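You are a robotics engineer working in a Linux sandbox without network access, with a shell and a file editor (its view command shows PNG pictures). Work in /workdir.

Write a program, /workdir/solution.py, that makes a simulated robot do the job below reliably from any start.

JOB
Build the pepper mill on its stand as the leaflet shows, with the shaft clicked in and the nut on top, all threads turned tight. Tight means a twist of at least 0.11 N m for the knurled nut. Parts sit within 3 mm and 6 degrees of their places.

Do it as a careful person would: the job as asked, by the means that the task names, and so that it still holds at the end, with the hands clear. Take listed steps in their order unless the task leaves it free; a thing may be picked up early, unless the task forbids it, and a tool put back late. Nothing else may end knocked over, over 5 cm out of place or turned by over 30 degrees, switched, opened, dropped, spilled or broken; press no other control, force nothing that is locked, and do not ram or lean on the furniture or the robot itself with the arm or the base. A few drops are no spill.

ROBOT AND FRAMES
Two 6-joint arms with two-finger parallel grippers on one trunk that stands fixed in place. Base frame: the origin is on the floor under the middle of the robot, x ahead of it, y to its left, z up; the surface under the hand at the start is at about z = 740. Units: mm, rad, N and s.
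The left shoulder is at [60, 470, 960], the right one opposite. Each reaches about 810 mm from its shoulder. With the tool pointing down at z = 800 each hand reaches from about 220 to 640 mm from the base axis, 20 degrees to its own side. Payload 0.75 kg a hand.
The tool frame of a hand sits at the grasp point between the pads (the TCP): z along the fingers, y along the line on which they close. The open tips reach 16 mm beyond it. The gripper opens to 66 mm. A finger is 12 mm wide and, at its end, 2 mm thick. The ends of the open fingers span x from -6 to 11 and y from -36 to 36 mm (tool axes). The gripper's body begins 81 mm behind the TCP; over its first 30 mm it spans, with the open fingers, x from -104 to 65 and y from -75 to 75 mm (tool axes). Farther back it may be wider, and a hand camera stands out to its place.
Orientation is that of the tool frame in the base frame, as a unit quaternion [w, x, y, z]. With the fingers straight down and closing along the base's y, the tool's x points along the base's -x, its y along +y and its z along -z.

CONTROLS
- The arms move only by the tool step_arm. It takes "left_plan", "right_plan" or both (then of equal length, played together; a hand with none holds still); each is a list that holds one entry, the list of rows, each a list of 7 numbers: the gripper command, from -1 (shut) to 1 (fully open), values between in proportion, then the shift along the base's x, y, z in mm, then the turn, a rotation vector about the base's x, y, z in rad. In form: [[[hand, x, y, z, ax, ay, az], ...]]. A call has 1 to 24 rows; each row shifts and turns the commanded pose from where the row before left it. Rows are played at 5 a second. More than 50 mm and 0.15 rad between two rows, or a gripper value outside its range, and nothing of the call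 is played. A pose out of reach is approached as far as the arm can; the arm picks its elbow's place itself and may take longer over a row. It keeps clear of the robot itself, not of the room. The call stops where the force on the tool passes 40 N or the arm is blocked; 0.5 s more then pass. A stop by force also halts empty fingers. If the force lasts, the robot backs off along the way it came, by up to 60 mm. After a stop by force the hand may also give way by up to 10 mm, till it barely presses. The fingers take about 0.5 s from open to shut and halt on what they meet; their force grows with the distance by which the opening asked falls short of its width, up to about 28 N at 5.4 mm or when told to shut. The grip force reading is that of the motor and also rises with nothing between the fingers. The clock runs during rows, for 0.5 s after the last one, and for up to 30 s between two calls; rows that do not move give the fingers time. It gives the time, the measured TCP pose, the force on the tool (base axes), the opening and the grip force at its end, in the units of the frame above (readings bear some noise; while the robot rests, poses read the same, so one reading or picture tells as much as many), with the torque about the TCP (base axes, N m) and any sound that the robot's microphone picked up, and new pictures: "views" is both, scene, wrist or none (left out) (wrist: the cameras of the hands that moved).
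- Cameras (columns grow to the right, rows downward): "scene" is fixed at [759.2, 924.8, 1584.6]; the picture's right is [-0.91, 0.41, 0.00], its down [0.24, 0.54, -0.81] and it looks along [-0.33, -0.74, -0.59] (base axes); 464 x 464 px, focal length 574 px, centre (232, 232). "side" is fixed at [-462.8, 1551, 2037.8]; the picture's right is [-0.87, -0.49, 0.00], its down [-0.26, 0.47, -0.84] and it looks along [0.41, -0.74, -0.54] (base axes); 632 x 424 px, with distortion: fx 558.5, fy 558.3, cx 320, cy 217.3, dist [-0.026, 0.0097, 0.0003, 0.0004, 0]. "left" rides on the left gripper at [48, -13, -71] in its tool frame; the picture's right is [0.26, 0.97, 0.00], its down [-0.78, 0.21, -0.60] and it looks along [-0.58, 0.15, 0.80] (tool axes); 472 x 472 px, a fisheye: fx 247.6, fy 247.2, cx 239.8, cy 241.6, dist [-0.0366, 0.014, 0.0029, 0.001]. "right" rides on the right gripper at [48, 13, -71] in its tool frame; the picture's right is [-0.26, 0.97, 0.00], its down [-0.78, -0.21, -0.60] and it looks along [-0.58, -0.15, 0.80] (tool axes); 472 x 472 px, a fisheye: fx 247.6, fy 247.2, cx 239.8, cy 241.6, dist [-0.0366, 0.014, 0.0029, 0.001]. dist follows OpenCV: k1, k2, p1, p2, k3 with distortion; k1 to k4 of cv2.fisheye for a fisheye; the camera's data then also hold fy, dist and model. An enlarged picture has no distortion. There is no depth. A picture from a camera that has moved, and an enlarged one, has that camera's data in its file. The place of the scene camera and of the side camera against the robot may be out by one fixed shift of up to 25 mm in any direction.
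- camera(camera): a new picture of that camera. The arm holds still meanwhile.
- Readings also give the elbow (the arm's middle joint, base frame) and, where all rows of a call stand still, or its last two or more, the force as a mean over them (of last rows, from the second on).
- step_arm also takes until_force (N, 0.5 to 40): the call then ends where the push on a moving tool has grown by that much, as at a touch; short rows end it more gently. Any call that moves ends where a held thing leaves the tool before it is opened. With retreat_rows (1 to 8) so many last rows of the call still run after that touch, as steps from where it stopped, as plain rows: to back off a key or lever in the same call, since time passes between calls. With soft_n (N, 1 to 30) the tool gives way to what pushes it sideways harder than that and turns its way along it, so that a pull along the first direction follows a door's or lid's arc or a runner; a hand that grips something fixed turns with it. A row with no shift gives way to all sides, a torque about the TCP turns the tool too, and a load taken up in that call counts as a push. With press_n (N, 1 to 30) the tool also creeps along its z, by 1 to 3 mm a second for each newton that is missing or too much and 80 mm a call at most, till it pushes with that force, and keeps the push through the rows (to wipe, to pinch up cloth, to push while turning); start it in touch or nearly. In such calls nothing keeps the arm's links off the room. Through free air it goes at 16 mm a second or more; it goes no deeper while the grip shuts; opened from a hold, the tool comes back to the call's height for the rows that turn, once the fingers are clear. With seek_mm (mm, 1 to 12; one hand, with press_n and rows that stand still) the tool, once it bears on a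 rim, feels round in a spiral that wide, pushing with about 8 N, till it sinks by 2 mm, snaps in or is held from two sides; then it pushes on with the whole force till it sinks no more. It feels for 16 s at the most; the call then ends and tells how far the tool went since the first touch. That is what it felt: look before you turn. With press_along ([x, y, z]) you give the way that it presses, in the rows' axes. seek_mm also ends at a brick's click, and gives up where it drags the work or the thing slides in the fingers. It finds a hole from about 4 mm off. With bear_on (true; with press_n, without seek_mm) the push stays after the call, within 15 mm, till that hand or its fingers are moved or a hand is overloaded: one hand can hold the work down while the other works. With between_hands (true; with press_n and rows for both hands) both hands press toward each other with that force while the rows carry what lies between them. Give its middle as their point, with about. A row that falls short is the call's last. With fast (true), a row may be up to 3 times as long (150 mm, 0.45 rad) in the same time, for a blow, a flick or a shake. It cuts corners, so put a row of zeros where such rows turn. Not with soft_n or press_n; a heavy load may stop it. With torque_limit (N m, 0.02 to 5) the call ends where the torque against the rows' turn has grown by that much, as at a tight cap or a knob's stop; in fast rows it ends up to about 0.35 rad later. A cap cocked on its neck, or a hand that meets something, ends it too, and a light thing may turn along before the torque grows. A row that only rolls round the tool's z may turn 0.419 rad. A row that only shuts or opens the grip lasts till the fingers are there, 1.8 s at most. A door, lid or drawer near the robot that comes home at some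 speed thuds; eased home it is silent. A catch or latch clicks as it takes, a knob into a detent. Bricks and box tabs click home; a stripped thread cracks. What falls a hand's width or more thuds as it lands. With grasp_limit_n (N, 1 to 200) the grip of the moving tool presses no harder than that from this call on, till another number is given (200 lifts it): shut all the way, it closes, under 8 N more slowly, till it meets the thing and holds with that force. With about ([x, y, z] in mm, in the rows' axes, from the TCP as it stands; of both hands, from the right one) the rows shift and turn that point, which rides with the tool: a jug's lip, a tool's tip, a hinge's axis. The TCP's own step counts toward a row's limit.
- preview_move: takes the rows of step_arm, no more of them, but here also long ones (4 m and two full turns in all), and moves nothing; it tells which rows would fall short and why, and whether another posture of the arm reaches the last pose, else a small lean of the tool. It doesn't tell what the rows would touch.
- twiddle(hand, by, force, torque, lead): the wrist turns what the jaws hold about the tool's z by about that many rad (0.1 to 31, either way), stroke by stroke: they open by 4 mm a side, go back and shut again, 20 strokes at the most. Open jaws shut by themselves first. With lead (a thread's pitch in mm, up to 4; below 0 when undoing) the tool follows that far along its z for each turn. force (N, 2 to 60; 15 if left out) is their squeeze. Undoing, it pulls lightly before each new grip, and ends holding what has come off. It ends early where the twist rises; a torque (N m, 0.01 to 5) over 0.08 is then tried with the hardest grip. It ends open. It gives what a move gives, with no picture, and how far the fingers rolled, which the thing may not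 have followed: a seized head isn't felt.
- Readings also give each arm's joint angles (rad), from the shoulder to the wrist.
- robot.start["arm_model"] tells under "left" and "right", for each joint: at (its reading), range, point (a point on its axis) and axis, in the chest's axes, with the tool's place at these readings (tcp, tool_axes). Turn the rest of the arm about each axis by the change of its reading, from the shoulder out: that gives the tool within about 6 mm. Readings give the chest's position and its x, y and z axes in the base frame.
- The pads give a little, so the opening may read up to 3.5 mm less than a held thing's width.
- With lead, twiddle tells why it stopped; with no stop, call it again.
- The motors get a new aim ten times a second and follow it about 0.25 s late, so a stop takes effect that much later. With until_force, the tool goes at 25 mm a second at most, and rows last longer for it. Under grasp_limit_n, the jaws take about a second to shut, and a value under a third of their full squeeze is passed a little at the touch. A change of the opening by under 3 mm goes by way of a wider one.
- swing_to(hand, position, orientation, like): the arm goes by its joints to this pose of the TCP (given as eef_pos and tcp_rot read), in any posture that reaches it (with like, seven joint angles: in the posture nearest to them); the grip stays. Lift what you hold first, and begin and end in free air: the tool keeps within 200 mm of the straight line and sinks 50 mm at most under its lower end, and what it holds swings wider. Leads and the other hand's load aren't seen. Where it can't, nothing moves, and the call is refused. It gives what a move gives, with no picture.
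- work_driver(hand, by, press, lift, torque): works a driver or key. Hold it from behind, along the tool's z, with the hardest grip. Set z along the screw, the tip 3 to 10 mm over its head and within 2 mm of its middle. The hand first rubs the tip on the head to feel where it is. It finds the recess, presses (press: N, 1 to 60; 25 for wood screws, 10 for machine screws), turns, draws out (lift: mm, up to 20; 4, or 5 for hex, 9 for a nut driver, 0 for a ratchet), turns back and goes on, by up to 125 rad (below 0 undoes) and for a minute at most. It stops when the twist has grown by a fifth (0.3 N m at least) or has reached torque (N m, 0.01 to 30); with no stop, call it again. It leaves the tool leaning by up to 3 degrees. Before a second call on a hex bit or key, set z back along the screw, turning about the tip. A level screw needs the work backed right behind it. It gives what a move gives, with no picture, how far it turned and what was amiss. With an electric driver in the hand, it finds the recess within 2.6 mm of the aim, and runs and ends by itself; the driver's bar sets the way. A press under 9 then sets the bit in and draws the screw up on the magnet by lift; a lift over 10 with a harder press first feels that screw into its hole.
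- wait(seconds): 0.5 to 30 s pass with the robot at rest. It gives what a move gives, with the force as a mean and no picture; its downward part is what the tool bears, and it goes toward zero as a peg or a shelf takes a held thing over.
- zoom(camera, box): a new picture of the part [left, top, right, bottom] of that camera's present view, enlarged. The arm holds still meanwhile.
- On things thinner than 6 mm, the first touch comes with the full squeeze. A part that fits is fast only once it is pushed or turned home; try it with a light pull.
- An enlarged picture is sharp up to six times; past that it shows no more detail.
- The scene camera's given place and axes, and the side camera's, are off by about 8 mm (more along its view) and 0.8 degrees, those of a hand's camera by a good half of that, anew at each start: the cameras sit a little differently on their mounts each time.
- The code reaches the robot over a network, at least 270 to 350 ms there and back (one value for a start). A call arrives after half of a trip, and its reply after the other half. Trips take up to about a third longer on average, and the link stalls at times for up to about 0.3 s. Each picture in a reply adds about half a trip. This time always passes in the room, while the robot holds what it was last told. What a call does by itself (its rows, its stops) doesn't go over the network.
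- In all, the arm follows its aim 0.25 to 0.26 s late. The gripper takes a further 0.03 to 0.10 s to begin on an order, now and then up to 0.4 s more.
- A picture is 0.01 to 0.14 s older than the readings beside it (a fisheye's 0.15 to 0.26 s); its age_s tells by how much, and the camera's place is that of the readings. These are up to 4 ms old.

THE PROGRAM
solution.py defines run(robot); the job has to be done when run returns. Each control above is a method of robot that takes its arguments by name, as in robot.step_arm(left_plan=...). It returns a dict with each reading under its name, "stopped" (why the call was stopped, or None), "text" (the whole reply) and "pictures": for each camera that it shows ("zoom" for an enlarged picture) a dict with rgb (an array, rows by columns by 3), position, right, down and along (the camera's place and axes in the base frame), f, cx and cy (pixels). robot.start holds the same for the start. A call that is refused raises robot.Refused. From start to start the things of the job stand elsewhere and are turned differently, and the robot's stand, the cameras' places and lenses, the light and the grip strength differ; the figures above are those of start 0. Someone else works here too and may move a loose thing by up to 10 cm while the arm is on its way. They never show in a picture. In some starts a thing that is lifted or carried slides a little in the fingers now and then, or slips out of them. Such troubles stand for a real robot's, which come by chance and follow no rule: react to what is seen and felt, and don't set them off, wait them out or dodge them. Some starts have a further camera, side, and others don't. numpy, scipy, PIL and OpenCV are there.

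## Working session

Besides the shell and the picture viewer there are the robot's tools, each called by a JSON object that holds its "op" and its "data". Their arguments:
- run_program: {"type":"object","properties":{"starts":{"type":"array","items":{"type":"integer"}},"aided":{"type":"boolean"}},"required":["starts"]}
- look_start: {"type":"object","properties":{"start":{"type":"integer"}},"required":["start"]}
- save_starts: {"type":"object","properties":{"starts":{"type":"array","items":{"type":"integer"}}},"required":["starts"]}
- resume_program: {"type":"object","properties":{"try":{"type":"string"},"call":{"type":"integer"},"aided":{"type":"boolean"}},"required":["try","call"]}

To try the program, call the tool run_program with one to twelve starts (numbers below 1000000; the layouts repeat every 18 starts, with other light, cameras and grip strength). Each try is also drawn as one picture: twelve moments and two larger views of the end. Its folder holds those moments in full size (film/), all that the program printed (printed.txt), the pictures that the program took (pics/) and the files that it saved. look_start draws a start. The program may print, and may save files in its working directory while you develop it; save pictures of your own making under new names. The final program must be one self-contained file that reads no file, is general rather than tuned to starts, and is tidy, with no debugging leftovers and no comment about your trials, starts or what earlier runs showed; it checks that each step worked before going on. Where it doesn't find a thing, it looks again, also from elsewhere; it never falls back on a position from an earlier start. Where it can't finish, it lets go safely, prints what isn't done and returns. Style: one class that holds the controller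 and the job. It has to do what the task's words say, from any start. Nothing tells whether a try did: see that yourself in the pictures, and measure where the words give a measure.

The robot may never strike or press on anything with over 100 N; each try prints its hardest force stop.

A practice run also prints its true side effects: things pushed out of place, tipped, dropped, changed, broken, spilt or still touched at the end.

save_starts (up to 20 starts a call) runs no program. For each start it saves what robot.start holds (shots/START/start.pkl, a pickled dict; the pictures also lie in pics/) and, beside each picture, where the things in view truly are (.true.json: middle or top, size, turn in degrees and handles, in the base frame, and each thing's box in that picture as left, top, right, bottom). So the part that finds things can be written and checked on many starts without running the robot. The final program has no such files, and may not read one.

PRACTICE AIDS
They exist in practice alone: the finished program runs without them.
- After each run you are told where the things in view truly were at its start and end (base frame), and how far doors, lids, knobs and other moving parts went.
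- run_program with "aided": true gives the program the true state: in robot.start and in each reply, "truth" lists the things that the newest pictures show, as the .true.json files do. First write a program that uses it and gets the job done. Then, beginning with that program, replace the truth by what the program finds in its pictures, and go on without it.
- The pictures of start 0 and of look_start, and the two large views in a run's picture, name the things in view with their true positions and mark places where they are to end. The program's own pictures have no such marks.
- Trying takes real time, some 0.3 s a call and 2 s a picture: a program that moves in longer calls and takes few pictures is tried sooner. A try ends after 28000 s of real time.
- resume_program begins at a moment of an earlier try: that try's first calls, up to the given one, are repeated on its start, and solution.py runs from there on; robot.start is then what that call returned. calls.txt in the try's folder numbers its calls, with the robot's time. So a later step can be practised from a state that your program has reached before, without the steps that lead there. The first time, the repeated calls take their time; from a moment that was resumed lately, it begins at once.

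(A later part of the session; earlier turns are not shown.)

```bash
cd /workdir; cat src/n_plan.py src/o_pick.py
```

```text
    # -------------------------------------------------------------- planning

    def clearance(self, hand, q, spheres, ignored=()):
        """How far the arm keeps from all things in each posture, in units of its doubt."""
        _, fore, wrist, tool = links(hand, true_joints(hand, q, self.errors[hand]))
        share = np.linspace(0, 1, 6)[:, None]
        points = np.concatenate([apply(tool, spheres[:, :3]),
                                 fore[:, None, :3, 3] * share + wrist[:, None, :3, 3] * (1 - share)], 1)
        radius, doubt = np.vstack([spheres[:, 3:], [[40, 4]] * len(share)]).T
        body = (from_body(apply(forward(hand, q), spheres[:, :3])) - 1.35 * spheres[:, 3]).min(1) / 4
        return np.minimum(((self.distance(points, ignored) - radius) / doubt).min(1), body)

    def distance(self, points, ignored=(), boards=True):
        """How far each point lies from the nearest thing, up to 90 mm."""
        flat = points.reshape(-1, 3)
        nearest = np.minimum(flat[:, 2] - self.ground.levels[cell_of(flat)] - (self.table_level - TABLE), 90)
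        x, y, z = flat.T.copy()
        obstacles = [(board, self.table_level - TABLE) for board in self.ground.boards[0 if boards else 2:]]
        obstacles += [(obstacle, 0) for name, frame in self.places.items() if name not in ignored
                      for obstacle in part_obstacles(name, frame)]
        for obstacle, rise in obstacles:
            low, high = obstacle.low - 90, obstacle.high + 90
            close = np.flatnonzero((z < high[2]) & (y > low[1]) & (y < high[1]) & (x > low[0]) & (x < high[0]))
            nearest[close] = np.minimum(nearest[close], distance_to(obstacle, flat[close] - rise * UP))
        return nearest.reshape(points.shape[:-1])

    def costs(self, hand, path, opening, ignored=()):
        """How awkward or tight each of many ways is; the first axis of path runs along the ways."""
        q = self.joints_for(hand, np.array(path), 1)
        cost = posture_cost(q).max(0) + np.nan_to_num(np.abs(np.diff(q, axis=0)) ** 2).sum((0, -1))
        spheres, room = hand_spheres(opening), np.full(cost.shape, 30.0)
        for postures in q[np.argsort([tools[..., 2, 3].mean() for tools in path])]:
            free = (cost < 20) & (room > 0.5)
            if free.any():
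                room[free] = np.minimum(room[free], self.clearance(hand, postures[free], spheres, ignored))
        return np.where((cost < 20) & (room > 0.5), cost + 6 / np.maximum(room, 0.5), np.inf)

    def put_costs(self, hand, name, tools, rise):
        """The same for lowering a part by rise to these poses of the hand and leaving it there."""
        path = [tools @ shift(z=-45)] + [shift(z=z) @ tools for z in (0, rise / 2, rise)]
        return self.costs(hand, path, GRIPS[name][0] + 8, [name])

    def grips_for(self, name, targets, rise, final):
        """All grips on a part, and for each hand what it costs to set it down so at the best of the targets."""
        way_costs, ways = (np.array(column) for column in zip(*grips_on(name, final)))
        grips = spin(2, RING[::16 if name == "shaft" else 2])[:, None] @ ways
        tools = targets[:, None, None] @ (grips if final and name in KEYED else grips[:1])
        way_costs = np.broadcast_to(way_costs, grips.shape[:2])
        return grips, {hand: way_costs + self.put_costs(hand, name, tools, rise).min(0) for hand in HANDS}

    def plan_pick(self, name, source, grips, put_costs, on_mill=False):
        """The best way to take a part from this pose: its cost, the hand, the part's pose and the grip on it."""
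        if name == "shaft" and lean_of(source) > 60:
            source = source @ spin(2, np.arctan2(source[2, 1], source[2, 0]))
        sources = [source] + [source @ shift(z=SHAPES[name].height) @ spin(0, np.pi)] * (name == "spring")
        plans = []
        for hand, frame in itertools.product(HANDS, sources):
            total = put_costs[hand].copy()
            usable = np.isfinite(total)
            if usable.any():
                tools, tall = frame @ grips[usable], on_mill or name == "shaft"
                path = [backed_off(tools, distance, tall) for distance in (0, 25, HOVER)]
                total[usable] += self.costs(hand, path, opening_for(name), [name])
                for tool in self.tried:
                    total[usable] += 4 * (np.abs((path[0] - tool) * [20, 20, 20, 1]).max((1, 2)) < 5)
            best = np.unravel_index(total.argmin(), total.shape)
            plans.append(SimpleNamespace(cost=total[best], hand=hand, frame=frame, grip=grips[best], on_mill=on_mill))
        return min(plans, key=lambda plan: plan.cost)

    def free_spots(self, name, source):
        """Level places on the table or a board that are clear of all things, the handiest first."""
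        inner = cv2.erode(self.ground.table.astype(np.uint8), disc(SHAPES[name].radius + 40)) > 0
        spots = CELLS[::12, ::12][inner[::12, ::12]]
        rims = spots[:, None] + revolved(SHAPES[name].radius + 14, 0, RING[::4])
        on_board = np.min([distance_to(board, rims) for board in self.ground.boards[:2]], axis=0) < 0
        spots[:, 2] = self.table_level + BOARD * on_board[:, 0]
        circles = revolved(np.array([[0], [22], [45]]) + SHAPES[name].radius / 2, 11, RING[::4]).reshape(-1, 3)
        roomy = self.distance(spots[:, None] + circles, [name], False).min(1) > 10
        spots = spots[(on_board.all(1) | ~on_board.any(1)) & roomy & (self.ground.levels[cell_of(spots)] == TABLE)]
        handy = np.r_[400, self.places["stand"][1, 3] / 2]
        return sorted(spots, key=lambda s: np.linalg.norm(s[:2] - handy) + 0.4 * np.linalg.norm(s[:2] - source[:2, 3]))

    def plan_relay(self, name, source, onward):
        """A place to move the part to, upright or else lying, from which a grip for the onward move is open.

        Gives the plan for taking it and the poses in which it may be set down.
        """
        shape, spots = SHAPES[name], self.free_spots(name, source)[:40]
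        flat = spin(1, np.radians(96.5 if name == "shaft" else 90))
        upright = [(np.eye(4), RING[::2], spots, 5)] * int(lean_of(source) < 140)
        lying = [(spin(2, bearing) @ flat, RING[::32], spots[::4], 2) for bearing in RING[::4]]
        for attitudes in (upright, lying):
            options = []
            for turn, spins, places, wanted in attitudes:
                for spot in places:
                    rest = shift(*(spot - [*middle_of(shape, turn)[:2], lowest(shape, turn)])) @ turn
                    if self.distance(apply(rest, [0, 0, shape.height]) + 30 * UP, [name]) < 15:
                        continue
                    plan = self.plan_pick(name, source, *self.grips_for(name, rest @ spin(2, spins), 40, False))
                    if np.isfinite(plan.cost):
                        cost = self.plan_pick(name, rest, *onward).cost
                        options.append((plan.cost + min(cost, 100), plan, rest @ spin(2, RING[::2])))
                        wanted -= np.isfinite(cost)
                    if wanted == 0:
                        break
            if options:
                return min(options, key=lambda option: option[0])[1:]
            if name == "shaft":
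                onward = self.grips_for(name, shift(*spots[0]) @ spin(2, RING[::2]), 40, False)
        raise RuntimeError("no grip on the %s is within reach" % name)

    def travel(self, hand, goal):
        """Takes the hand to the goal through free air, no higher than it has to go."""
        spheres, ignored = hand_spheres(self.opening(hand)), []
        if self.held and self.held.hand == hand:
            spheres, ignored = np.vstack([spheres, part_spheres(self.held.name, self.held.frame)]), [self.held.name]
        ends = np.array([self.tool(hand), goal])
        first, last = self.joints(hand), self.joints_for(hand, goal, 1)
        if not within_range(last, 0.03):
            raise RuntimeError("a pose is out of reach")
        stops = [[], []]
        for options, end in zip(stops, ends):
            inward = unit((shoulder_of(hand) - end[:3, 3]) * [1, 1, 0])
            for rise, back in itertools.product((40, 90, 150, 220, 290), (0, 70, 140)):
                q = self.joints_for(hand, shift(*(rise * UP + back * inward)) @ end, 1)
                if within_range(q) and end[2, 3] + rise < SAFE_HEIGHT + 110:
                    options.append((rise + back, [q]))
            options.append((0, []))
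        routes = sorted(((a + b + 60 * len(up + down), [first] + up + down + [last])
                         for (a, up), (b, down) in itertools.product(*stops)), key=lambda route: route[0])
        at_ends = np.minimum(0.75 * self.clearance(hand, np.array([first, last]), spheres, ignored), 8)
        known = {}

        def margin(a, b):
            if (id(a), id(b)) not in known:
                path = np.linspace(a, b, int(np.abs(a - b).max() / 0.03) + 4)
                places = forward(hand, path)[:, :3, 3]
                away = [np.linalg.norm(places - end, axis=1) for end in forward(hand, [first, last])[:, :3, 3]]
                needed = np.minimum(np.minimum(at_ends[0] + away[0] / 15, at_ends[1] + away[1] / 15), 8)
                known[id(a), id(b)] = (self.clearance(hand, path, spheres, ignored) - needed).min()
            return known[id(a), id(b)]

        route = next((r for _, r in routes if all(margin(a, b) > 0 for a, b in itertools.pairwise(r))), None)
        route = route or max((r for _, r in routes), key=lambda r: min(margin(*leg) for leg in itertools.pairwise(r)))
        for q in route[1:]:
            if self.swing(hand, q):
                raise RuntimeError("the arm was stopped on its way")

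    # -------------------------------------------------------------- finding a part

    def look_around(self):
        rows = [[(x, y) for x in (355, 585)[::(-1) ** n]] for n, y in enumerate(range(575, -576, -230))]
        return [self.look_down(spot, 150) for row in rows for spot in row]

    def survey(self):
        """Calibrates the arms, maps the table and notes where the parts lie."""
        tour = self.calibrate()
        for _ in range(3):
            views = self.look_around()
            ground = table_map(tour + views)
            spots = list(likely_spots(views, ground)) + ground.middles
            self.sightings = identify(SEARCH_ORDER, spots, tour + views, [])
            if "stand" in share_out(self.sightings):
                self.places["stand"] = share_out(self.sightings)["stand"].frame
                ground.levels = ground_levels(ground, self.places["stand"])
                self.ground = ground
                self.share()
                return
        raise RuntimeError("the stand is nowhere to be seen")

    def rise_at(self, name, spot):
        """How much higher than on a board a part lies at this spot, which may be on the stand."""
        x, y, _ = np.abs(apply(inverse(self.places["stand"]), spot))
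        return (STAND - BOARD) * (name != "stand" and x < 69 and y < 54)

    def share(self):
        """Gives each loose part the place of its best sighting; tilt and height count only from near by."""
        best = share_out(self.sightings)
        if "stand" in best:
            self.move_mill(best["stand"].frame @ inverse(self.places["stand"]))
        for name in SEATS.keys() - set(self.built):
            self.places.pop(name, None)
            if name in best:
                frame, spot = best[name].frame, middle_of(SHAPES[name], best[name].frame)
                rough = shift(*spot[:2], TABLE + BOARD / 2 + self.rise_at(name, spot))
                self.places[name] = rough if best[name].score < MEASURED and name != "shaft" else frame

    def note(self, name, frame):
        """Takes it as sure that the part is at this pose, or (None) that it is at none of the places seen."""
        self.sightings = [sighting for sighting in self.sightings if sighting.name != name]
        if frame is not None and name == "stand":
            self.move_mill(frame @ inverse(self.places["stand"]))
        elif frame is not None:
            self.sightings.insert(0, SimpleNamespace(name=name, frame=frame, score=MEASURED))
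        self.share()

    def viewpoints(self, hand, point, distance):
        """Poses of the hand from which its camera sees the point: (cost, pose, direction to the camera)."""
        eye = self.eye(hand)
        ways = [(hand_turn(heading, lean), eye[:3, :3] @ [0, -np.sin(off), np.cos(off)])
                for heading in RING[::4] for lean in (0, 20, 42) for off in (0, 0.45)]
        tools = np.array([shift(*(point - apply(turn, eye[:3, 3] + distance * ray))) @ turn for turn, ray in ways])
        costs = self.costs(hand, [tools], MAX_OPENING)
        travel = np.abs(self.joints_for(hand, tools, 1) - self.joints(hand)).sum(1)
        return costs + 0.3 * np.nan_to_num(travel), tools, unit((tools @ eye)[:, :3, 3] - point)

    def close_views(self, point, margin, preferred, blockers):
        """Two enlarged pictures of a place, a slanting one and one from another side, as far as a hand gets there."""
        views, first = [], None
        for _ in range(2):
            options, hands = [], [views[0]["hand"]] if views else self.free_hands()
            for hand, distance in itertools.product(hands, (170, 220, 300)):
                costs, tools, towards = self.viewpoints(hand, point, distance)
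                if first is None:
                    costs += 12 * np.abs(towards[:, 2] - 0.72) - 8 * (hand == preferred)
                else:
                    costs += 20 * np.abs(np.arccos(np.clip(towards @ first, -1, 1)) - 0.75) ** 2
                    costs += 10 * np.maximum(0.72 - towards[:, 2], 0)
                for k in np.argsort(costs)[:12]:
                    sight = point + towards[k] * np.arange(45, distance - 30, 6)[:, None]
                    blocked = 12 * (self.distance(sight) < 8).any()
                    options.append((costs[k] + distance / 40 + blocked, hand, tools[k], towards[k]))
            cost, hand, tool, first = min(options, key=lambda option: option[0])
            if not np.isfinite(cost):
                break
            self.park(OTHER[hand])
            self.travel(hand, tool)
            if self.grip[hand] < 1:
                self.set_jaws(hand, MAX_OPENING)
            views.append(dict(self.look(hand, point, margin), blockers=self.outlines(blockers)))
        return views

    def inspect(self, name, preferred):
        """Measures a loose part from near by. Gives whether it is there."""
        shape, frame = SHAPES[name], self.places[name]
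        spot = middle_of(shape, frame)
        rise = self.rise_at(name, spot)
        views = self.close_views(spot, shape.radius + 25 * (name != "stand"), preferred, self.built)
        if not views:
            return False
        frame = measure(name, frame, views, rise)
        score = match(name, frame, views, True)
        self.seen("inspect", name, frame, views, score, evidence(shape, frame, views))  # dev
        if score < LEAST_MATCH.get(name, 0.3):
            return False
        if name == "spring" and lean_of(frame) > 45:
            frame = shift(z=self.table_level - TABLE - 2.5 * at_rest(shape, frame, rise)) @ frame
        self.note(name, frame)
        self.table_level = TABLE + 2.5 * at_rest(shape, frame, rise)
        return True

    def look_for(self, name, spots, views, wrong, claim):
        """Adds sightings of a part away from the wrong spots; claim weighs them against those of other parts."""
        spots = [spot + self.rise_at(name, spot) * UP for spot in spots
                 if all(np.linalg.norm((spot - other)[:2]) > 14 for other in wrong)]
        known = len(self.sightings)
        self.sightings = identify([name], spots, views, self.sightings)
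        for sighting in self.sightings[known:]:
            sighting.score *= claim
        self.share()
        self.say("sightings", name, [(s.frame[:2, 3].round().tolist(), round(float(s.score), 2)) for s in sorted(self.sightings, key=lambda s: -s.score) if s.name == name][:6])  # dev

    def find(self, name, preferred=None):
        """Measures a loose part; where it is not at its last place, searches ever more widely."""
        last, wrong = middle_of(SHAPES[name], self.places[name]) if name in self.places else None, []
        for stage in ("known", "nearby", "everywhere", "again")[2 * (last is None):]:
            if stage != "known":
                views = self.look_around() if stage != "nearby" else [
                    self.look_down(spot, 140) for spot in last + revolved(50, 0, RING[4::22])]
                spots = (last + ball(135, 0, 27) if name == "stand"
                         else list(likely_spots(views, self.ground)) + self.ground.middles)
                self.look_for(name, spots, views, *(([], 1.5) if stage == "again" else (wrong, 1)))
            for _ in range(1 if stage == "known" else 4):
                best = share_out(self.sightings).get(name)
                if stage != "known" and (best is None or best.score < (0.45 if stage == "nearby" else 0.25)):
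                    break
                if self.inspect(name, preferred):
                    return
                tried = SimpleNamespace(name=name, frame=self.places[name])
                wrong += [middle_of(SHAPES[name], tried.frame)] * (stage != "known")
                self.sightings = [s for s in self.sightings if s.name != name or not clash(s, tried)]
                self.share()
        raise RuntimeError("the %s is nowhere to be found" % name)

    # -------------------------------------------------------------- taking a part and setting it down

    def held_pose(self):
        return self.tool(self.held.hand) @ self.held.frame

    def tool_for(self, frame):
        """The pose of the hand that puts the held part at this pose."""
        return frame @ inverse(self.held.frame)

    def hold_at(self, frame, within):
        return self.settle(self.held.hand, self.tool_for(frame), within, self.held.frame[:3, 3])

    def gripping(self):
        """Whether the fingers press on something as wide as the held part."""
        hand, width = self.held.hand, GRIPS[self.held.name][0]
        return max(width - 6, 2) < self.opening(hand) < width + 2.2 and self.reading[hand + "_grip_force"] > 3

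    def check_grip(self):
        if not self.gripping():
            raise RuntimeError("the %s is not in the fingers" % self.held.name)

    def grasp(self, name, plan):
        """Closes the fingers on a part in the planned grip, after a last look at it."""
        hand, shape, frame = plan.hand, SHAPES[name], plan.frame
        tall = plan.on_mill or name == "shaft"
        clear = 24 if tall else shape.height * abs(frame[2, 2]) + 2 * shape.radius * np.hypot(*frame[2, :2])
        self.tried.append(frame @ plan.grip)
        self.park(OTHER[hand])
        self.travel(hand, backed_off(frame @ plan.grip, HOVER, tall))
        self.set_jaws(hand, opening_for(name))
        self.line(hand, backed_off(frame @ plan.grip, clear + 4, tall))
        view = self.look(hand, middle_of(shape, frame), shape.radius + 12)
        if name == "spring" and lean_of(frame) > 45:
            score, frame = lying_coil([frame], [view], ball(4, 0, 0.5))
        else:
            score, frame = refit(shape, [frame], [view], near(frame, (3, 3, 0.8), 0.005), 6, 1, 0.001)
        self.seen("grasp", name, frame, [view], score, gap(plan.frame, frame))  # dev
        if score < 0.4 * GOOD_SCORES[name][1]:
            raise RuntimeError("the %s is no longer there" % name)
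        tool = frame @ plan.grip
        self.line(hand, backed_off(tool, max(clear - 6, 8), tall), 7)
        self.line(hand, backed_off(tool, 2, tall), 7)
        self.settle(hand, tool, 1.0, tries=4)
        self.where(hand, "at grip", tool)  # dev
        if np.linalg.norm(gap(tool, self.tool(hand))[:3]) > 5:
            raise RuntimeError("the fingers cannot get round the " + name)
        self.set_jaws(hand, 0)
        self.where(hand, "shut", tool)  # dev
        grip = plan.grip.copy()
        grip[:3, 3] += grip[:3, [0, 2]] @ (inverse(tool) @ self.tool(hand))[[0, 2], 3]
        self.held = SimpleNamespace(hand=hand, name=name, frame=inverse(grip), source=frame)
        self.check_grip()

    def pick(self, name, plan):
        self.grasp(name, plan)
        self.line(plan.hand, shift(z=35) @ self.tool(plan.hand))
        self.check_grip()
        self.see_held()
        self.note(name, None)

    def see_held(self):
        """Measures how the part lies in the fingers, between which it may slide, swivel and roll."""
        hand, name = self.held.hand, self.held.name
        shape, good = SHAPES[name], GOOD_SCORES[name][1]
        view = self.look(hand, middle_of(shape, self.held_pose()), shape.radius + 10)
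        pads, before = view["tool"] @ shift(*PAD_MIDDLE), view["tool"] @ self.held.frame

        def within(*slack):
            return lambda frame: gap(np.eye(4), inverse(pads) @ frame @ inverse(before) @ pads) / slack

        roll, swivel = {"shaft": (0.004, 0.04), "spring": (0.004, 0.01)}.get(name, (0.012, 0.04))
        score, frame = refit(shape, [before], [view], within(2, 1, 2, roll, swivel, roll), 4, 3)
        self.seen("in hand", name, frame, [view], score, within(1, 1, 1, 1, 1, 1)(frame))  # dev
        if score < 0.95 * good and name != "spring":
            frames = [pads @ spin(1, angle) @ inverse(pads) @ before for angle in np.arange(-5, 6) / 10]
            if name != "shaft":
                frames, roll = frames + tipped(shape, before, (8, 16)), 0.12
            other = refit(shape, [before] + frames, [view], within(6, 2, 6, roll, 0.2, roll), 8, 7)
            self.seen("in hand loose", name, other[1], [view], other[0], within(1, 1, 1, 1, 1, 1)(other[1]))  # dev
            if other[0] > 1.12 * score:
                score, frame = other
        if score > 0.4 * good:
            self.held.frame = inverse(view["tool"]) @ frame
        elif name != "spring":
            raise RuntimeError("the %s is not seen in the fingers" % name)

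    def best_target(self, targets, rise):
        """Which of these poses of the held part is the handiest; the fingertips may touch down just before it."""
        for lift in (0, 3.5):
            costs = self.put_costs(self.held.hand, self.held.name, self.tool_for(shift(z=lift) @ targets), rise)
            if np.isfinite(costs.min()):
                return costs.argmin()
        raise RuntimeError("the %s cannot be set down in this grip" % self.held.name)

    def let_go(self):
        """Takes the strain off, opens the fingers a little and draws them back."""
        hand, name = self.held.hand, self.held.name
        self.line(hand, self.tool(hand), free=False)
        self.places[name], self.held, self.last_hand = self.held_pose(), None, hand
        self.set_jaws(hand, max(self.opening(hand), GRIPS[name][0]) + 10)
        self.line(hand, self.tool(hand) @ shift(z=-45), 9)

    def set_down(self, targets):
        """Leaves the held part on the table in the handiest of these poses."""
        hand, name = self.held.hand, self.held.name
        rest = targets[self.best_target(targets, 40)]
        self.travel(hand, self.tool_for(shift(z=35) @ rest))
        self.check_grip()
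        self.see_held()
        self.line(hand, self.tool_for(shift(z=9) @ rest), 8)
        self.hold_at(shift(z=6) @ rest, 1.5)
        self.line(hand, self.tool_for(shift(z=-3.5) @ rest), 2, False)
        self.report("set down", rest)  # dev
        self.let_go()
        self.note(name, rest)

    def fetch(self, name):
        """Takes a part in a grip that brings it to its seat; where none is open, moves it elsewhere first."""
        for _ in range(4):
            onward = self.grips_for(name, self.seats(name), self.rise(name) + 10, True)
            if not any(np.isfinite(costs).any() for costs in onward[1].values()):
                raise RuntimeError("the seat of the %s is out of reach" % name)
            guess = name in self.places and self.plan_pick(name, self.places[name], *onward)
            self.find(name, guess.hand if guess and np.isfinite(guess.cost) else None)
            if self.on_mill(self.places[name]):
                raise RuntimeError("the %s lies on the mill" % name)
            plan = self.plan_pick(name, self.places[name], *onward)
            self.say("plan", name, "%.1f" % plan.cost, plan.hand, plan.grip[:3, 3], "lean %.0f" % (180 - lean_of(plan.grip)), plan.grip[2, 0] > 0)  # dev
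            if np.isfinite(plan.cost) and (name != "shaft" or lean_of(plan.frame) < 60):
                self.pick(name, plan)
                return
            plan, targets = self.plan_relay(name, self.places[name], onward)
            self.say("relay", "%.1f" % plan.cost, plan.hand, plan.grip[:3, 3], "lean %.0f" % (180 - lean_of(plan.grip)), targets[0][:3, 2:].T.tolist())  # dev
            self.pick(name, plan)
            self.set_down(targets)
        raise RuntimeError("no grip brings the %s to its seat" % name)
```

```bash
cd /workdir; cat src/p_put.py src/q_job.py
```

```text
    # -------------------------------------------------------------- putting a part in its place

    def shaft_seat(self):
        return self.places["shaft"] if self.built else self.places["stand"] @ shift(z=SEATS["shaft"])

    def seats(self, name):
        """The poses in which the part sits in its place, one for each way it may be turned."""
        turns = spin(2, RING[::16 if name in KEYED else 2])
        return self.shaft_seat() @ shift(z=SEATS[name] * (name != "shaft")) @ turns

    @staticmethod
    def rise(name):
        """How high over its seat a part is just clear of the stand or of the shaft's tip."""
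        return 22 - SEATS[name] if name == "shaft" else SHAPES["shaft"].height - SEATS[name]

    def nearest_seat(self, name, frame):
        return max(self.seats(name), key=lambda seat: (seat[:3, :3] * frame[:3, :3]).sum())

    def on_mill(self, frame):
        """Whether a part at this pose is on the shaft, or the shaft in the stand."""
        if frame is None:
            return False
        x, y, z = (frame - self.shaft_seat())[:3, 3]
        return np.hypot(x, y) < 20 and z < (SHAPES["shaft"].height + 2 if self.built else 12)

    def move_mill(self, change):
        for name in ["stand"] + self.built:
            self.places[name] = change @ self.places[name]

    def blockers(self, held):
        """What hides the mill: the held part at this pose, and the head."""
        shape = SCREEN if self.held.name == "shaft" else SHAPES[self.held.name]
        return [(shape, held)] + [(SHAPES["head"], self.places[name]) for name in self.built if name == "head"]

    def lookouts(self, hover, points):
        """Two poses of the hand near the hover, well apart, from which the held part hides none of the points."""
        hand, name = self.held.hand, self.held.name
        offsets = [offset for offset in ball(110, 0, 7) if np.linalg.norm(offset) > SHAPES[name].radius]
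        frames = np.array([shift(*offset) @ hover for offset in sorted(offsets, key=np.linalg.norm)])
        tools, found = self.tool_for(frames), []
        usable = self.costs(hand, [tools], self.opening(hand)) < 16
        for frame, tool in zip(frames[usable], tools[usable]):
            view = dict(self.lens[hand], tool=tool, frame=tool @ self.eye(hand), opening=self.opening(hand),
                        blockers=self.blockers(frame)[:1])
            if in_sight(view, points).all():
                found.append(tool)
                if np.linalg.norm(gap(found[0], tool)) > 50:
                    break
        if not found:
            raise RuntimeError("no view past the " + name)
        return max(found, key=lambda tool: np.linalg.norm(gap(found[0], tool))), found[0]

    def sight(self, hover):
        """Looks past the held part at the shaft's tip, or the stand's hole, and corrects where the mill stands.

        Gives whether it was there.
        """
        hand, views = self.held.hand, []
        base, shape, radius, least = ("shaft", TIP, 7, 0.125) if self.built else ("stand", HOLE, 13, 0.11)
        before = self.places[base]
        rim = apply(before, revolved(np.array([[radius], [radius / 2]]), shape.height, RING[::4]).reshape(-1, 3))
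        for tool in self.lookouts(hover, rim):
            if views:
                self.line(hand, tool)
            else:
                self.travel(hand, tool)
            self.check_grip()
            views.append(self.look(hand, rim, 9))
            views[-1]["blockers"] = self.blockers(views[-1]["tool"] @ self.held.frame)
        for across in (6, 11):
            prior = near(before, np.array([3, 3, 2]) * across / 6, np.array([0.0005, 0.0005, 0.01]))
            score, frame = refit(shape, [before], views, prior, across, across / 2)
            self.seen("sight", shape, frame, views, score, gap(before, frame))  # dev
            if score > least:
                self.move_mill(frame @ inverse(before))
                self.see_held()
                return True
        return False

    def over(self, seat):
        """How high the held part is above this pose."""
        return self.held_pose()[2, 3] - seat[2, 3]

    def stir(self, goal, radius, twist):
        """Leads the part round the goal on a spiral that widens and closes again."""
        share = np.linspace(0, 1, 23)
        spiral = revolved(radius * np.minimum(1.6 * np.sin(np.pi * share), 1), 0, 5 * np.pi * share)
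        poses = [shift(*spot) @ goal @ spin(2, twist * np.sin(2 * np.pi * k)) for spot, k in zip(spiral, share)]
        self.follow(self.held.hand, self.tool_for(np.array(poses)), False)

    def lower(self, seat, height, stride, below=0.0, radii=(2, 3.5, 5)):
        """Lowers the part to this height over its seat, aiming so far below; where it catches, works it round."""
        for radius in (0,) + radii:
            if radius:
                light = max(self.over(seat) - 4.5, height - below)
                self.stir(shift(z=light) @ seat, radius, 0.08 * (self.held.name in KEYED))
                self.report("stirred", seat)  # dev
            if not radius or self.over(seat) > height - below + 1:
                self.line(self.held.hand, self.tool_for(shift(z=height - below) @ seat), stride, False)
                self.report("lower %.0f" % height, seat)  # dev
            self.check_grip()
            if self.over(seat) < height + (1.5 if below else 2.8):
                return True
        return self.over(seat) < height + 3

    def press(self, seat):
        """Pushes the held part down on its seat, harder each time, till the shaft has clicked in."""
        for depth in (5, 10, 15):
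            if not self.clicked:
                self.line(self.held.hand, self.tool_for(shift(z=-depth) @ seat), 2, False)
                self.report("press", seat)  # dev
        return self.clicked

    def bring_home(self, seat):
        """Takes a part that is on the shaft, or the shaft that is over the stand, down to its seat."""
        name = self.held.name
        if name == "shaft":
            return self.lower(seat, 3.5, 2) and self.press(seat)
        if name == "nut":
            return self.lower(seat, THREAD_START, 2, 2.5)
        if name in BORES:
            done = self.lower(seat, 10, 8) and self.lower(seat, 0, 2, 4)
        else:
            rim = {"ring": 14, "foot": 14}.get(name, 5)
            self.lower(seat, rim + 9, 10, radii=())
            self.hold_at(shift(z=rim + 4) @ seat, 0.7)
            self.lower(seat, rim - 5, 2, radii=(2, 3.5))
            done = self.lower(seat, 0, 2, 4)
        if done and name != "spring":
            self.press(seat)
        return done

    def thread(self):
        """Brings the held part to its place; where it catches, lifts it and takes aim anew."""
        hand, name = self.held.hand, self.held.name
        rise = self.rise(name)
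        for _ in range(4):
            way = self.best_target(self.seats(name), rise + 10)
            if not self.sight(shift(z=rise + (20 if name == "shaft" else 10)) @ self.seats(name)[way]):
                self.find("stand")
                self.park(OTHER[hand])
                continue
            seat = self.seats(name)[way]
            self.line(hand, self.tool_for(shift(z=rise + 8) @ seat), 8)
            self.hold_at(shift(z=rise + 3) @ seat, 0.6 if name in (*BORES, "shaft", "nut") else 1.5)
            self.report("above", seat)  # dev
            stages = [rise - BORES[name] - depth for depth in (7, 22)] if name in BORES else []
            if all(self.lower(seat, height, 2) for height in stages if height > 0) and self.bring_home(seat):
                return
            self.line(hand, self.tool_for(shift(z=rise + 10) @ seat), 6, False)
            self.check_grip()
        raise RuntimeError("the %s does not go home" % name)

    def reseat(self, name):
        """Takes hold of a part that sits badly on the mill and brings it home, or else puts it on anew."""
        grips = self.grips_for(name, self.seats(name), 20, True)
        plan = self.plan_pick(name, self.places[name], *grips, True)
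        if not np.isfinite(plan.cost):
            raise RuntimeError("no grip on the %s is within reach" % name)
        self.grasp(name, plan)
        seat = self.nearest_seat(name, self.held_pose())
        if name not in (*BORES, "shaft") or not self.bring_home(seat):
            self.line(plan.hand, shift(z=self.rise(name) + 14 - self.over(seat)) @ self.tool(plan.hand), 6, False)
            self.check_grip()
            self.see_held()
            self.thread()

    def check_seat(self, name):
        """Measures a part that was left on the mill. Gives whether it sits right."""
        if name == "shaft" and self.clicked:
            return True
        shape, left = WINDOW_TOP if name == "window" else SHAPES[name], self.places[name]
        seat = shift(z=THREAD_START * (name == "nut")) @ self.nearest_seat(name, left)
        under = self.built[1:][-2:]
        for guess, margin in [(seat, 14), (seat, 26)] + [(left, 26)] * int(left[2, 3] > seat[2, 3] + 10):
            views = self.close_views(middle_of(shape, guess), shape.radius + margin, self.last_hand, under)
            if not views:
                raise RuntimeError("no close view of the mill")
            score, frame = pose_on_mill(name, shape, guess, views)
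            self.seen("seat", name, frame, views, score, gap(seat, frame))  # dev
            enough = (0.58 if margin < 20 else 0.4) * GOOD_SCORES[name][1]
            if score > enough and likeness(name, shape, frame, views) > 0.05:
                self.places[name] = frame
                x, y, z = gap(seat, frame)[:3]
                level = lean_of(frame) < (10 if name in ("spring", "ring") else 4.5)
                return name != "shaft" and np.hypot(x, y) < 5.5 and z < 3 and level
        self.note(name, shift(y=-60 * SIDE[self.last_hand], z=TABLE - seat[2, 3]) @ seat)
        return False

    # -------------------------------------------------------------- turning the nut

    def plan_stroke(self):
        """The hand that turns the nut farthest in one stroke, and its grips on the nut along that stroke."""
        seat, strokes = self.seats("nut")[0], []
        for hand, lean in itertools.product(HANDS, (0, -12, -24, -34, -42, -46)):
            grips = spin(2, -NUT_STEP * np.arange(96)) @ nut_grip(lean)
            smooth = np.abs(np.diff(self.joints_for(hand, seat @ grips, 1), axis=0)).max(1) < 0.36
            costs = self.costs(hand, [seat @ grips, seat @ shift(z=NUT_HOVER) @ grips], NUT_OPENING, ["nut"])[:-1]
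            for limit, worth in ((9, 1), (15, 0.6)):
                for run, in ndimage.find_objects(ndimage.label(smooth & (costs < limit))[0]):
                    strokes.append((worth * min(len(grips[run]), 40) - 0.1 * costs[run].mean(), hand, grips[run][:41]))
        worth, hand, grips = max(strokes, key=lambda stroke: stroke[0], default=(0, None, None))
        if worth < 2:
            raise RuntimeError("no hand can turn the nut")
        return hand, grips

    def see_nut(self, hand, grips):
        """Goes back along the stroke above the nut and measures it and the head. Gives the gap between them."""
        seat, head, views = self.seats("nut")[0], self.places["head"], []
        tools = seat @ shift(z=NUT_HOVER) @ grips[::-1]
        self.travel(hand, tools[0])
        self.set_jaws(hand, NUT_OPENING)
        for leg in [tools[:1]] + np.array_split(tools[1:], 2):
            self.follow(hand, leg)
            views.append(self.look(hand, apply(seat, [0, 0, -5]), 36))
        score, nut = refit(SHAPES["nut"], [seat @ shift(z=2)], views, near(seat @ shift(z=2), 5, 0.005), 9, 6)
        self.seen("nut", "nut", nut, views, score, gap(seat, nut))  # dev
        if score < 0.4 * GOOD_SCORES["nut"][1]:
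            raise RuntimeError("the nut is not on the shaft")
        head = shift(*(nut - seat)[:2, 3]) @ head
        views = [dict(view, blockers=[(SHAPES["nut"], nut)]) for view in views]
        score, head = refit(SHAPES["head"], [head], views, near(head, (0.7, 0.7, 4), 0.003), 1, 5)
        self.seen("head", "head", head, views, score, gap(self.places["head"], head))  # dev
        self.move_mill(shift(*(nut - seat)[:2, 3], (head - self.places["head"])[2, 3]))
        return max(nut[2, 3] - self.seats("nut")[0][2, 3], 0)

    def twists(self, hand, tools):
        """Leads the fingers along a stroke, a stretch at a time, and yields the twist read after each."""
        for stretch in np.array_split(tools[1:], (len(tools) + 2) // 4):
            if self.follow(hand, stretch, False):
                raise RuntimeError("the hand was stopped as it turned the nut")
            yield self.reading[hand + "_torque"][2]

    def screw(self, hand, grips, height):
        """Turns the nut down from this height, stroke by stroke. Gives whether it was felt to get tight.

        The joints' friction shows in the twist, so each reading is set against those of the strokes before.
        """
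        seat, turns = self.seats("nut")[0], np.arange(len(grips)) * NUT_STEP / (2 * np.pi)
        tools = seat @ shift(z=NUT_HOVER) @ grips
        usual, strain = [list(self.twists(hand, tools))], 0.0
        for done in np.arange(0, height / THREAD_PITCH + 2.5, turns[-1]):
            way_back = tools[-2::-1]
            tools = np.array([seat @ shift(z=max(height - THREAD_PITCH * (done + turn), 0)) @ grip
                              for turn, grip in zip(turns, grips)])
            self.follow(hand, way_back)
            self.line(hand, tools[0], 7)
            self.settle(hand, tools[0], 1.0)
            self.where(hand, "nut grip", tools[0])  # dev
            if abs(self.set_jaws(hand, 0) - GRIPS["nut"][0]) > 4:
                raise RuntimeError("the nut is not between the fingers")
            expected = np.median(usual, axis=0)
            usual.append([])
            for twist, free in zip(self.twists(hand, shift(z=-2) @ tools), expected):
                usual[-1].append(twist)
                strain = max(strain + twist - free - 0.045, 0)
                if strain > 0.28:
                    break
            self.say("stroke %.1f" % done, np.round(usual[-1] - expected[:len(usual[-1])], 2), "strain %.2f" % strain, self.nut_state(hand))  # dev
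            self.set_jaws(hand, NUT_OPENING)
            if strain > 0.28:
                return True
        return False

    def tighten(self):
        """Screws the nut down on the head till it is tight."""
        hand, grips = self.plan_stroke()
        self.say("stroke plan", hand, len(grips), 180 - lean_of(grips[0]))  # dev
        self.park(OTHER[hand])
        height = self.see_nut(hand, grips)
        for attempt in range(3):
            felt = self.screw(hand, grips, height)
            self.line(hand, shift(z=NUT_HOVER) @ self.tool(hand), 7)
            height = self.see_nut(hand, grips)
            self.checkpoint("screwed%d" % attempt)  # dev
            if height < 2 and (felt or attempt):
                return hand, grips[len(grips) // 2]
        raise RuntimeError("the nut does not get tight")

    def press_mill(self, hand, grip):
        """Presses on top of the nut with the shut fingertips, so that the shaft is clicked in at the end."""
        top = self.seats("nut")[0] @ shift(z=SHAPES["nut"].height - NUT_BITE) @ grip
        self.travel(hand, shift(z=14) @ top)
        self.set_jaws(hand, 0)
        for _ in range(4):
            self.settle(hand, shift(z=4) @ top, tries=3)
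            for depth in (3, 6, 9, 12, 15):
                self.line(hand, shift(z=-depth) @ top, 2, False)
                self.say("press", depth, self.clicked, self.nut_state(hand))  # dev
                if self.clicked and depth > 3:
                    break
            self.line(hand, shift(z=12) @ top, 3, False)
            if self.clicked:
                return
        raise RuntimeError("the shaft is not clicked in")

    # -------------------------------------------------------------- the job

    def recover(self):
        """After a step has gone wrong: sets down what is still held and gets the fingers clear."""
        if self.held is None:
            return
        self.call("wait", seconds=0.5)
        hand, name, frame = self.held.hand, self.held.name, self.held_pose()
        if self.gripping() and not self.on_mill(frame) and frame[2, 3] > TABLE + STAND:
            with contextlib.suppress(RuntimeError, StopIteration):
                rests = (shift(*spot) @ spin(2, RING[::2]) for spot in self.free_spots(name, frame)[:40])
                self.set_down(next(targets for targets in rests
                                   if np.isfinite(self.put_costs(hand, name, self.tool_for(targets), 40).min())))
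                return
            with contextlib.suppress(RuntimeError):
                self.check_grip()
                self.travel(hand, self.tool_for(shift(z=35) @ self.held.source))
                self.line(hand, self.tool_for(self.held.source), 4, False)
            frame = self.held_pose()
        self.let_go()
        if np.linalg.norm((frame - self.shaft_seat())[:2, 3]) < 30:
            self.places[name] = frame if self.on_mill(frame) else self.nearest_seat(name, frame)
        else:
            self.note(name, shift(z=TABLE - lowest(SHAPES[name], frame)) @ frame)

    def build_in(self, name):
        """Puts one part in its place and checks that it sits there."""
        troubles, self.tried = ["it does not sit right"], []
        for _ in range(12):
            try:
                self.recover()
                if self.on_mill(self.places.get(name)) and self.check_seat(name):
                    seat = self.nearest_seat(name, self.places[name])
                    self.note(name, None)
                    self.places[name] = seat
                    self.built.append(name)
                    self.checkpoint("put_" + name)  # dev
                    return
                if self.on_mill(self.places.get(name)):
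                    self.reseat(name)
                else:
                    self.fetch(name)
                    self.checkpoint("held_" + name)  # dev
                    self.thread()
                self.let_go()
            except RuntimeError as trouble:
                troubles.append(str(trouble))
                self.say("TROUBLE", trouble)  # dev
                if troubles.count(troubles[-1]) > (1 if "nowhere" in troubles[-1] else 4):
                    break
        raise RuntimeError("the %s is not in its place (%s)" % (name, troubles[-1]))

    def fasten(self):
        """Turns the nut tight and presses the mill home; a nut that has come off is put on again."""
        for attempts_left in (3, 2, 1, 0):
            self.build_in("nut")
            try:
                return self.press_mill(*self.tighten())
            except RuntimeError as trouble:
                self.say("TROUBLE", trouble)  # dev
                if not attempts_left:
                    raise
            self.stand_clear()
            self.built.remove("nut")

    def stand_clear(self):
        """Lets go of all things and parks both arms."""
        self.recover()
        for hand in HANDS:
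            if self.grip[hand] < 0:
                self.set_jaws(hand, NUT_OPENING)
            self.park(hand)

    def prepare(self):
        """Finds the stand and makes sure of the parts that were seen only faintly."""
        self.survey()
        self.checkpoint("ready")  # dev
        self.find("stand")
        for name in SEATS:
            sighting = share_out(self.sightings).get(name)
            if sighting is None or sighting.score < 0.7:
                with contextlib.suppress(RuntimeError):
                    self.find(name)

    def build(self):
        """Does the whole job, or says what is left undone."""
        try:
            self.prepare()
            for name in list(SEATS)[:-1]:
                self.build_in(name)
            self.fasten()
            print("The mill is built, its nut is tight and its shaft is clicked in.")
        except (RuntimeError, ValueError) as trouble:
            self.say(traceback.format_exc())  # dev
            missing = ", ".join(name for name in SEATS if name not in self.built) or "nothing"
            print("Not done: %s. Still to put on: %s. The nut may not be tight." % (trouble, missing))
        with contextlib.suppress(RuntimeError, ValueError):
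            self.stand_clear()
```

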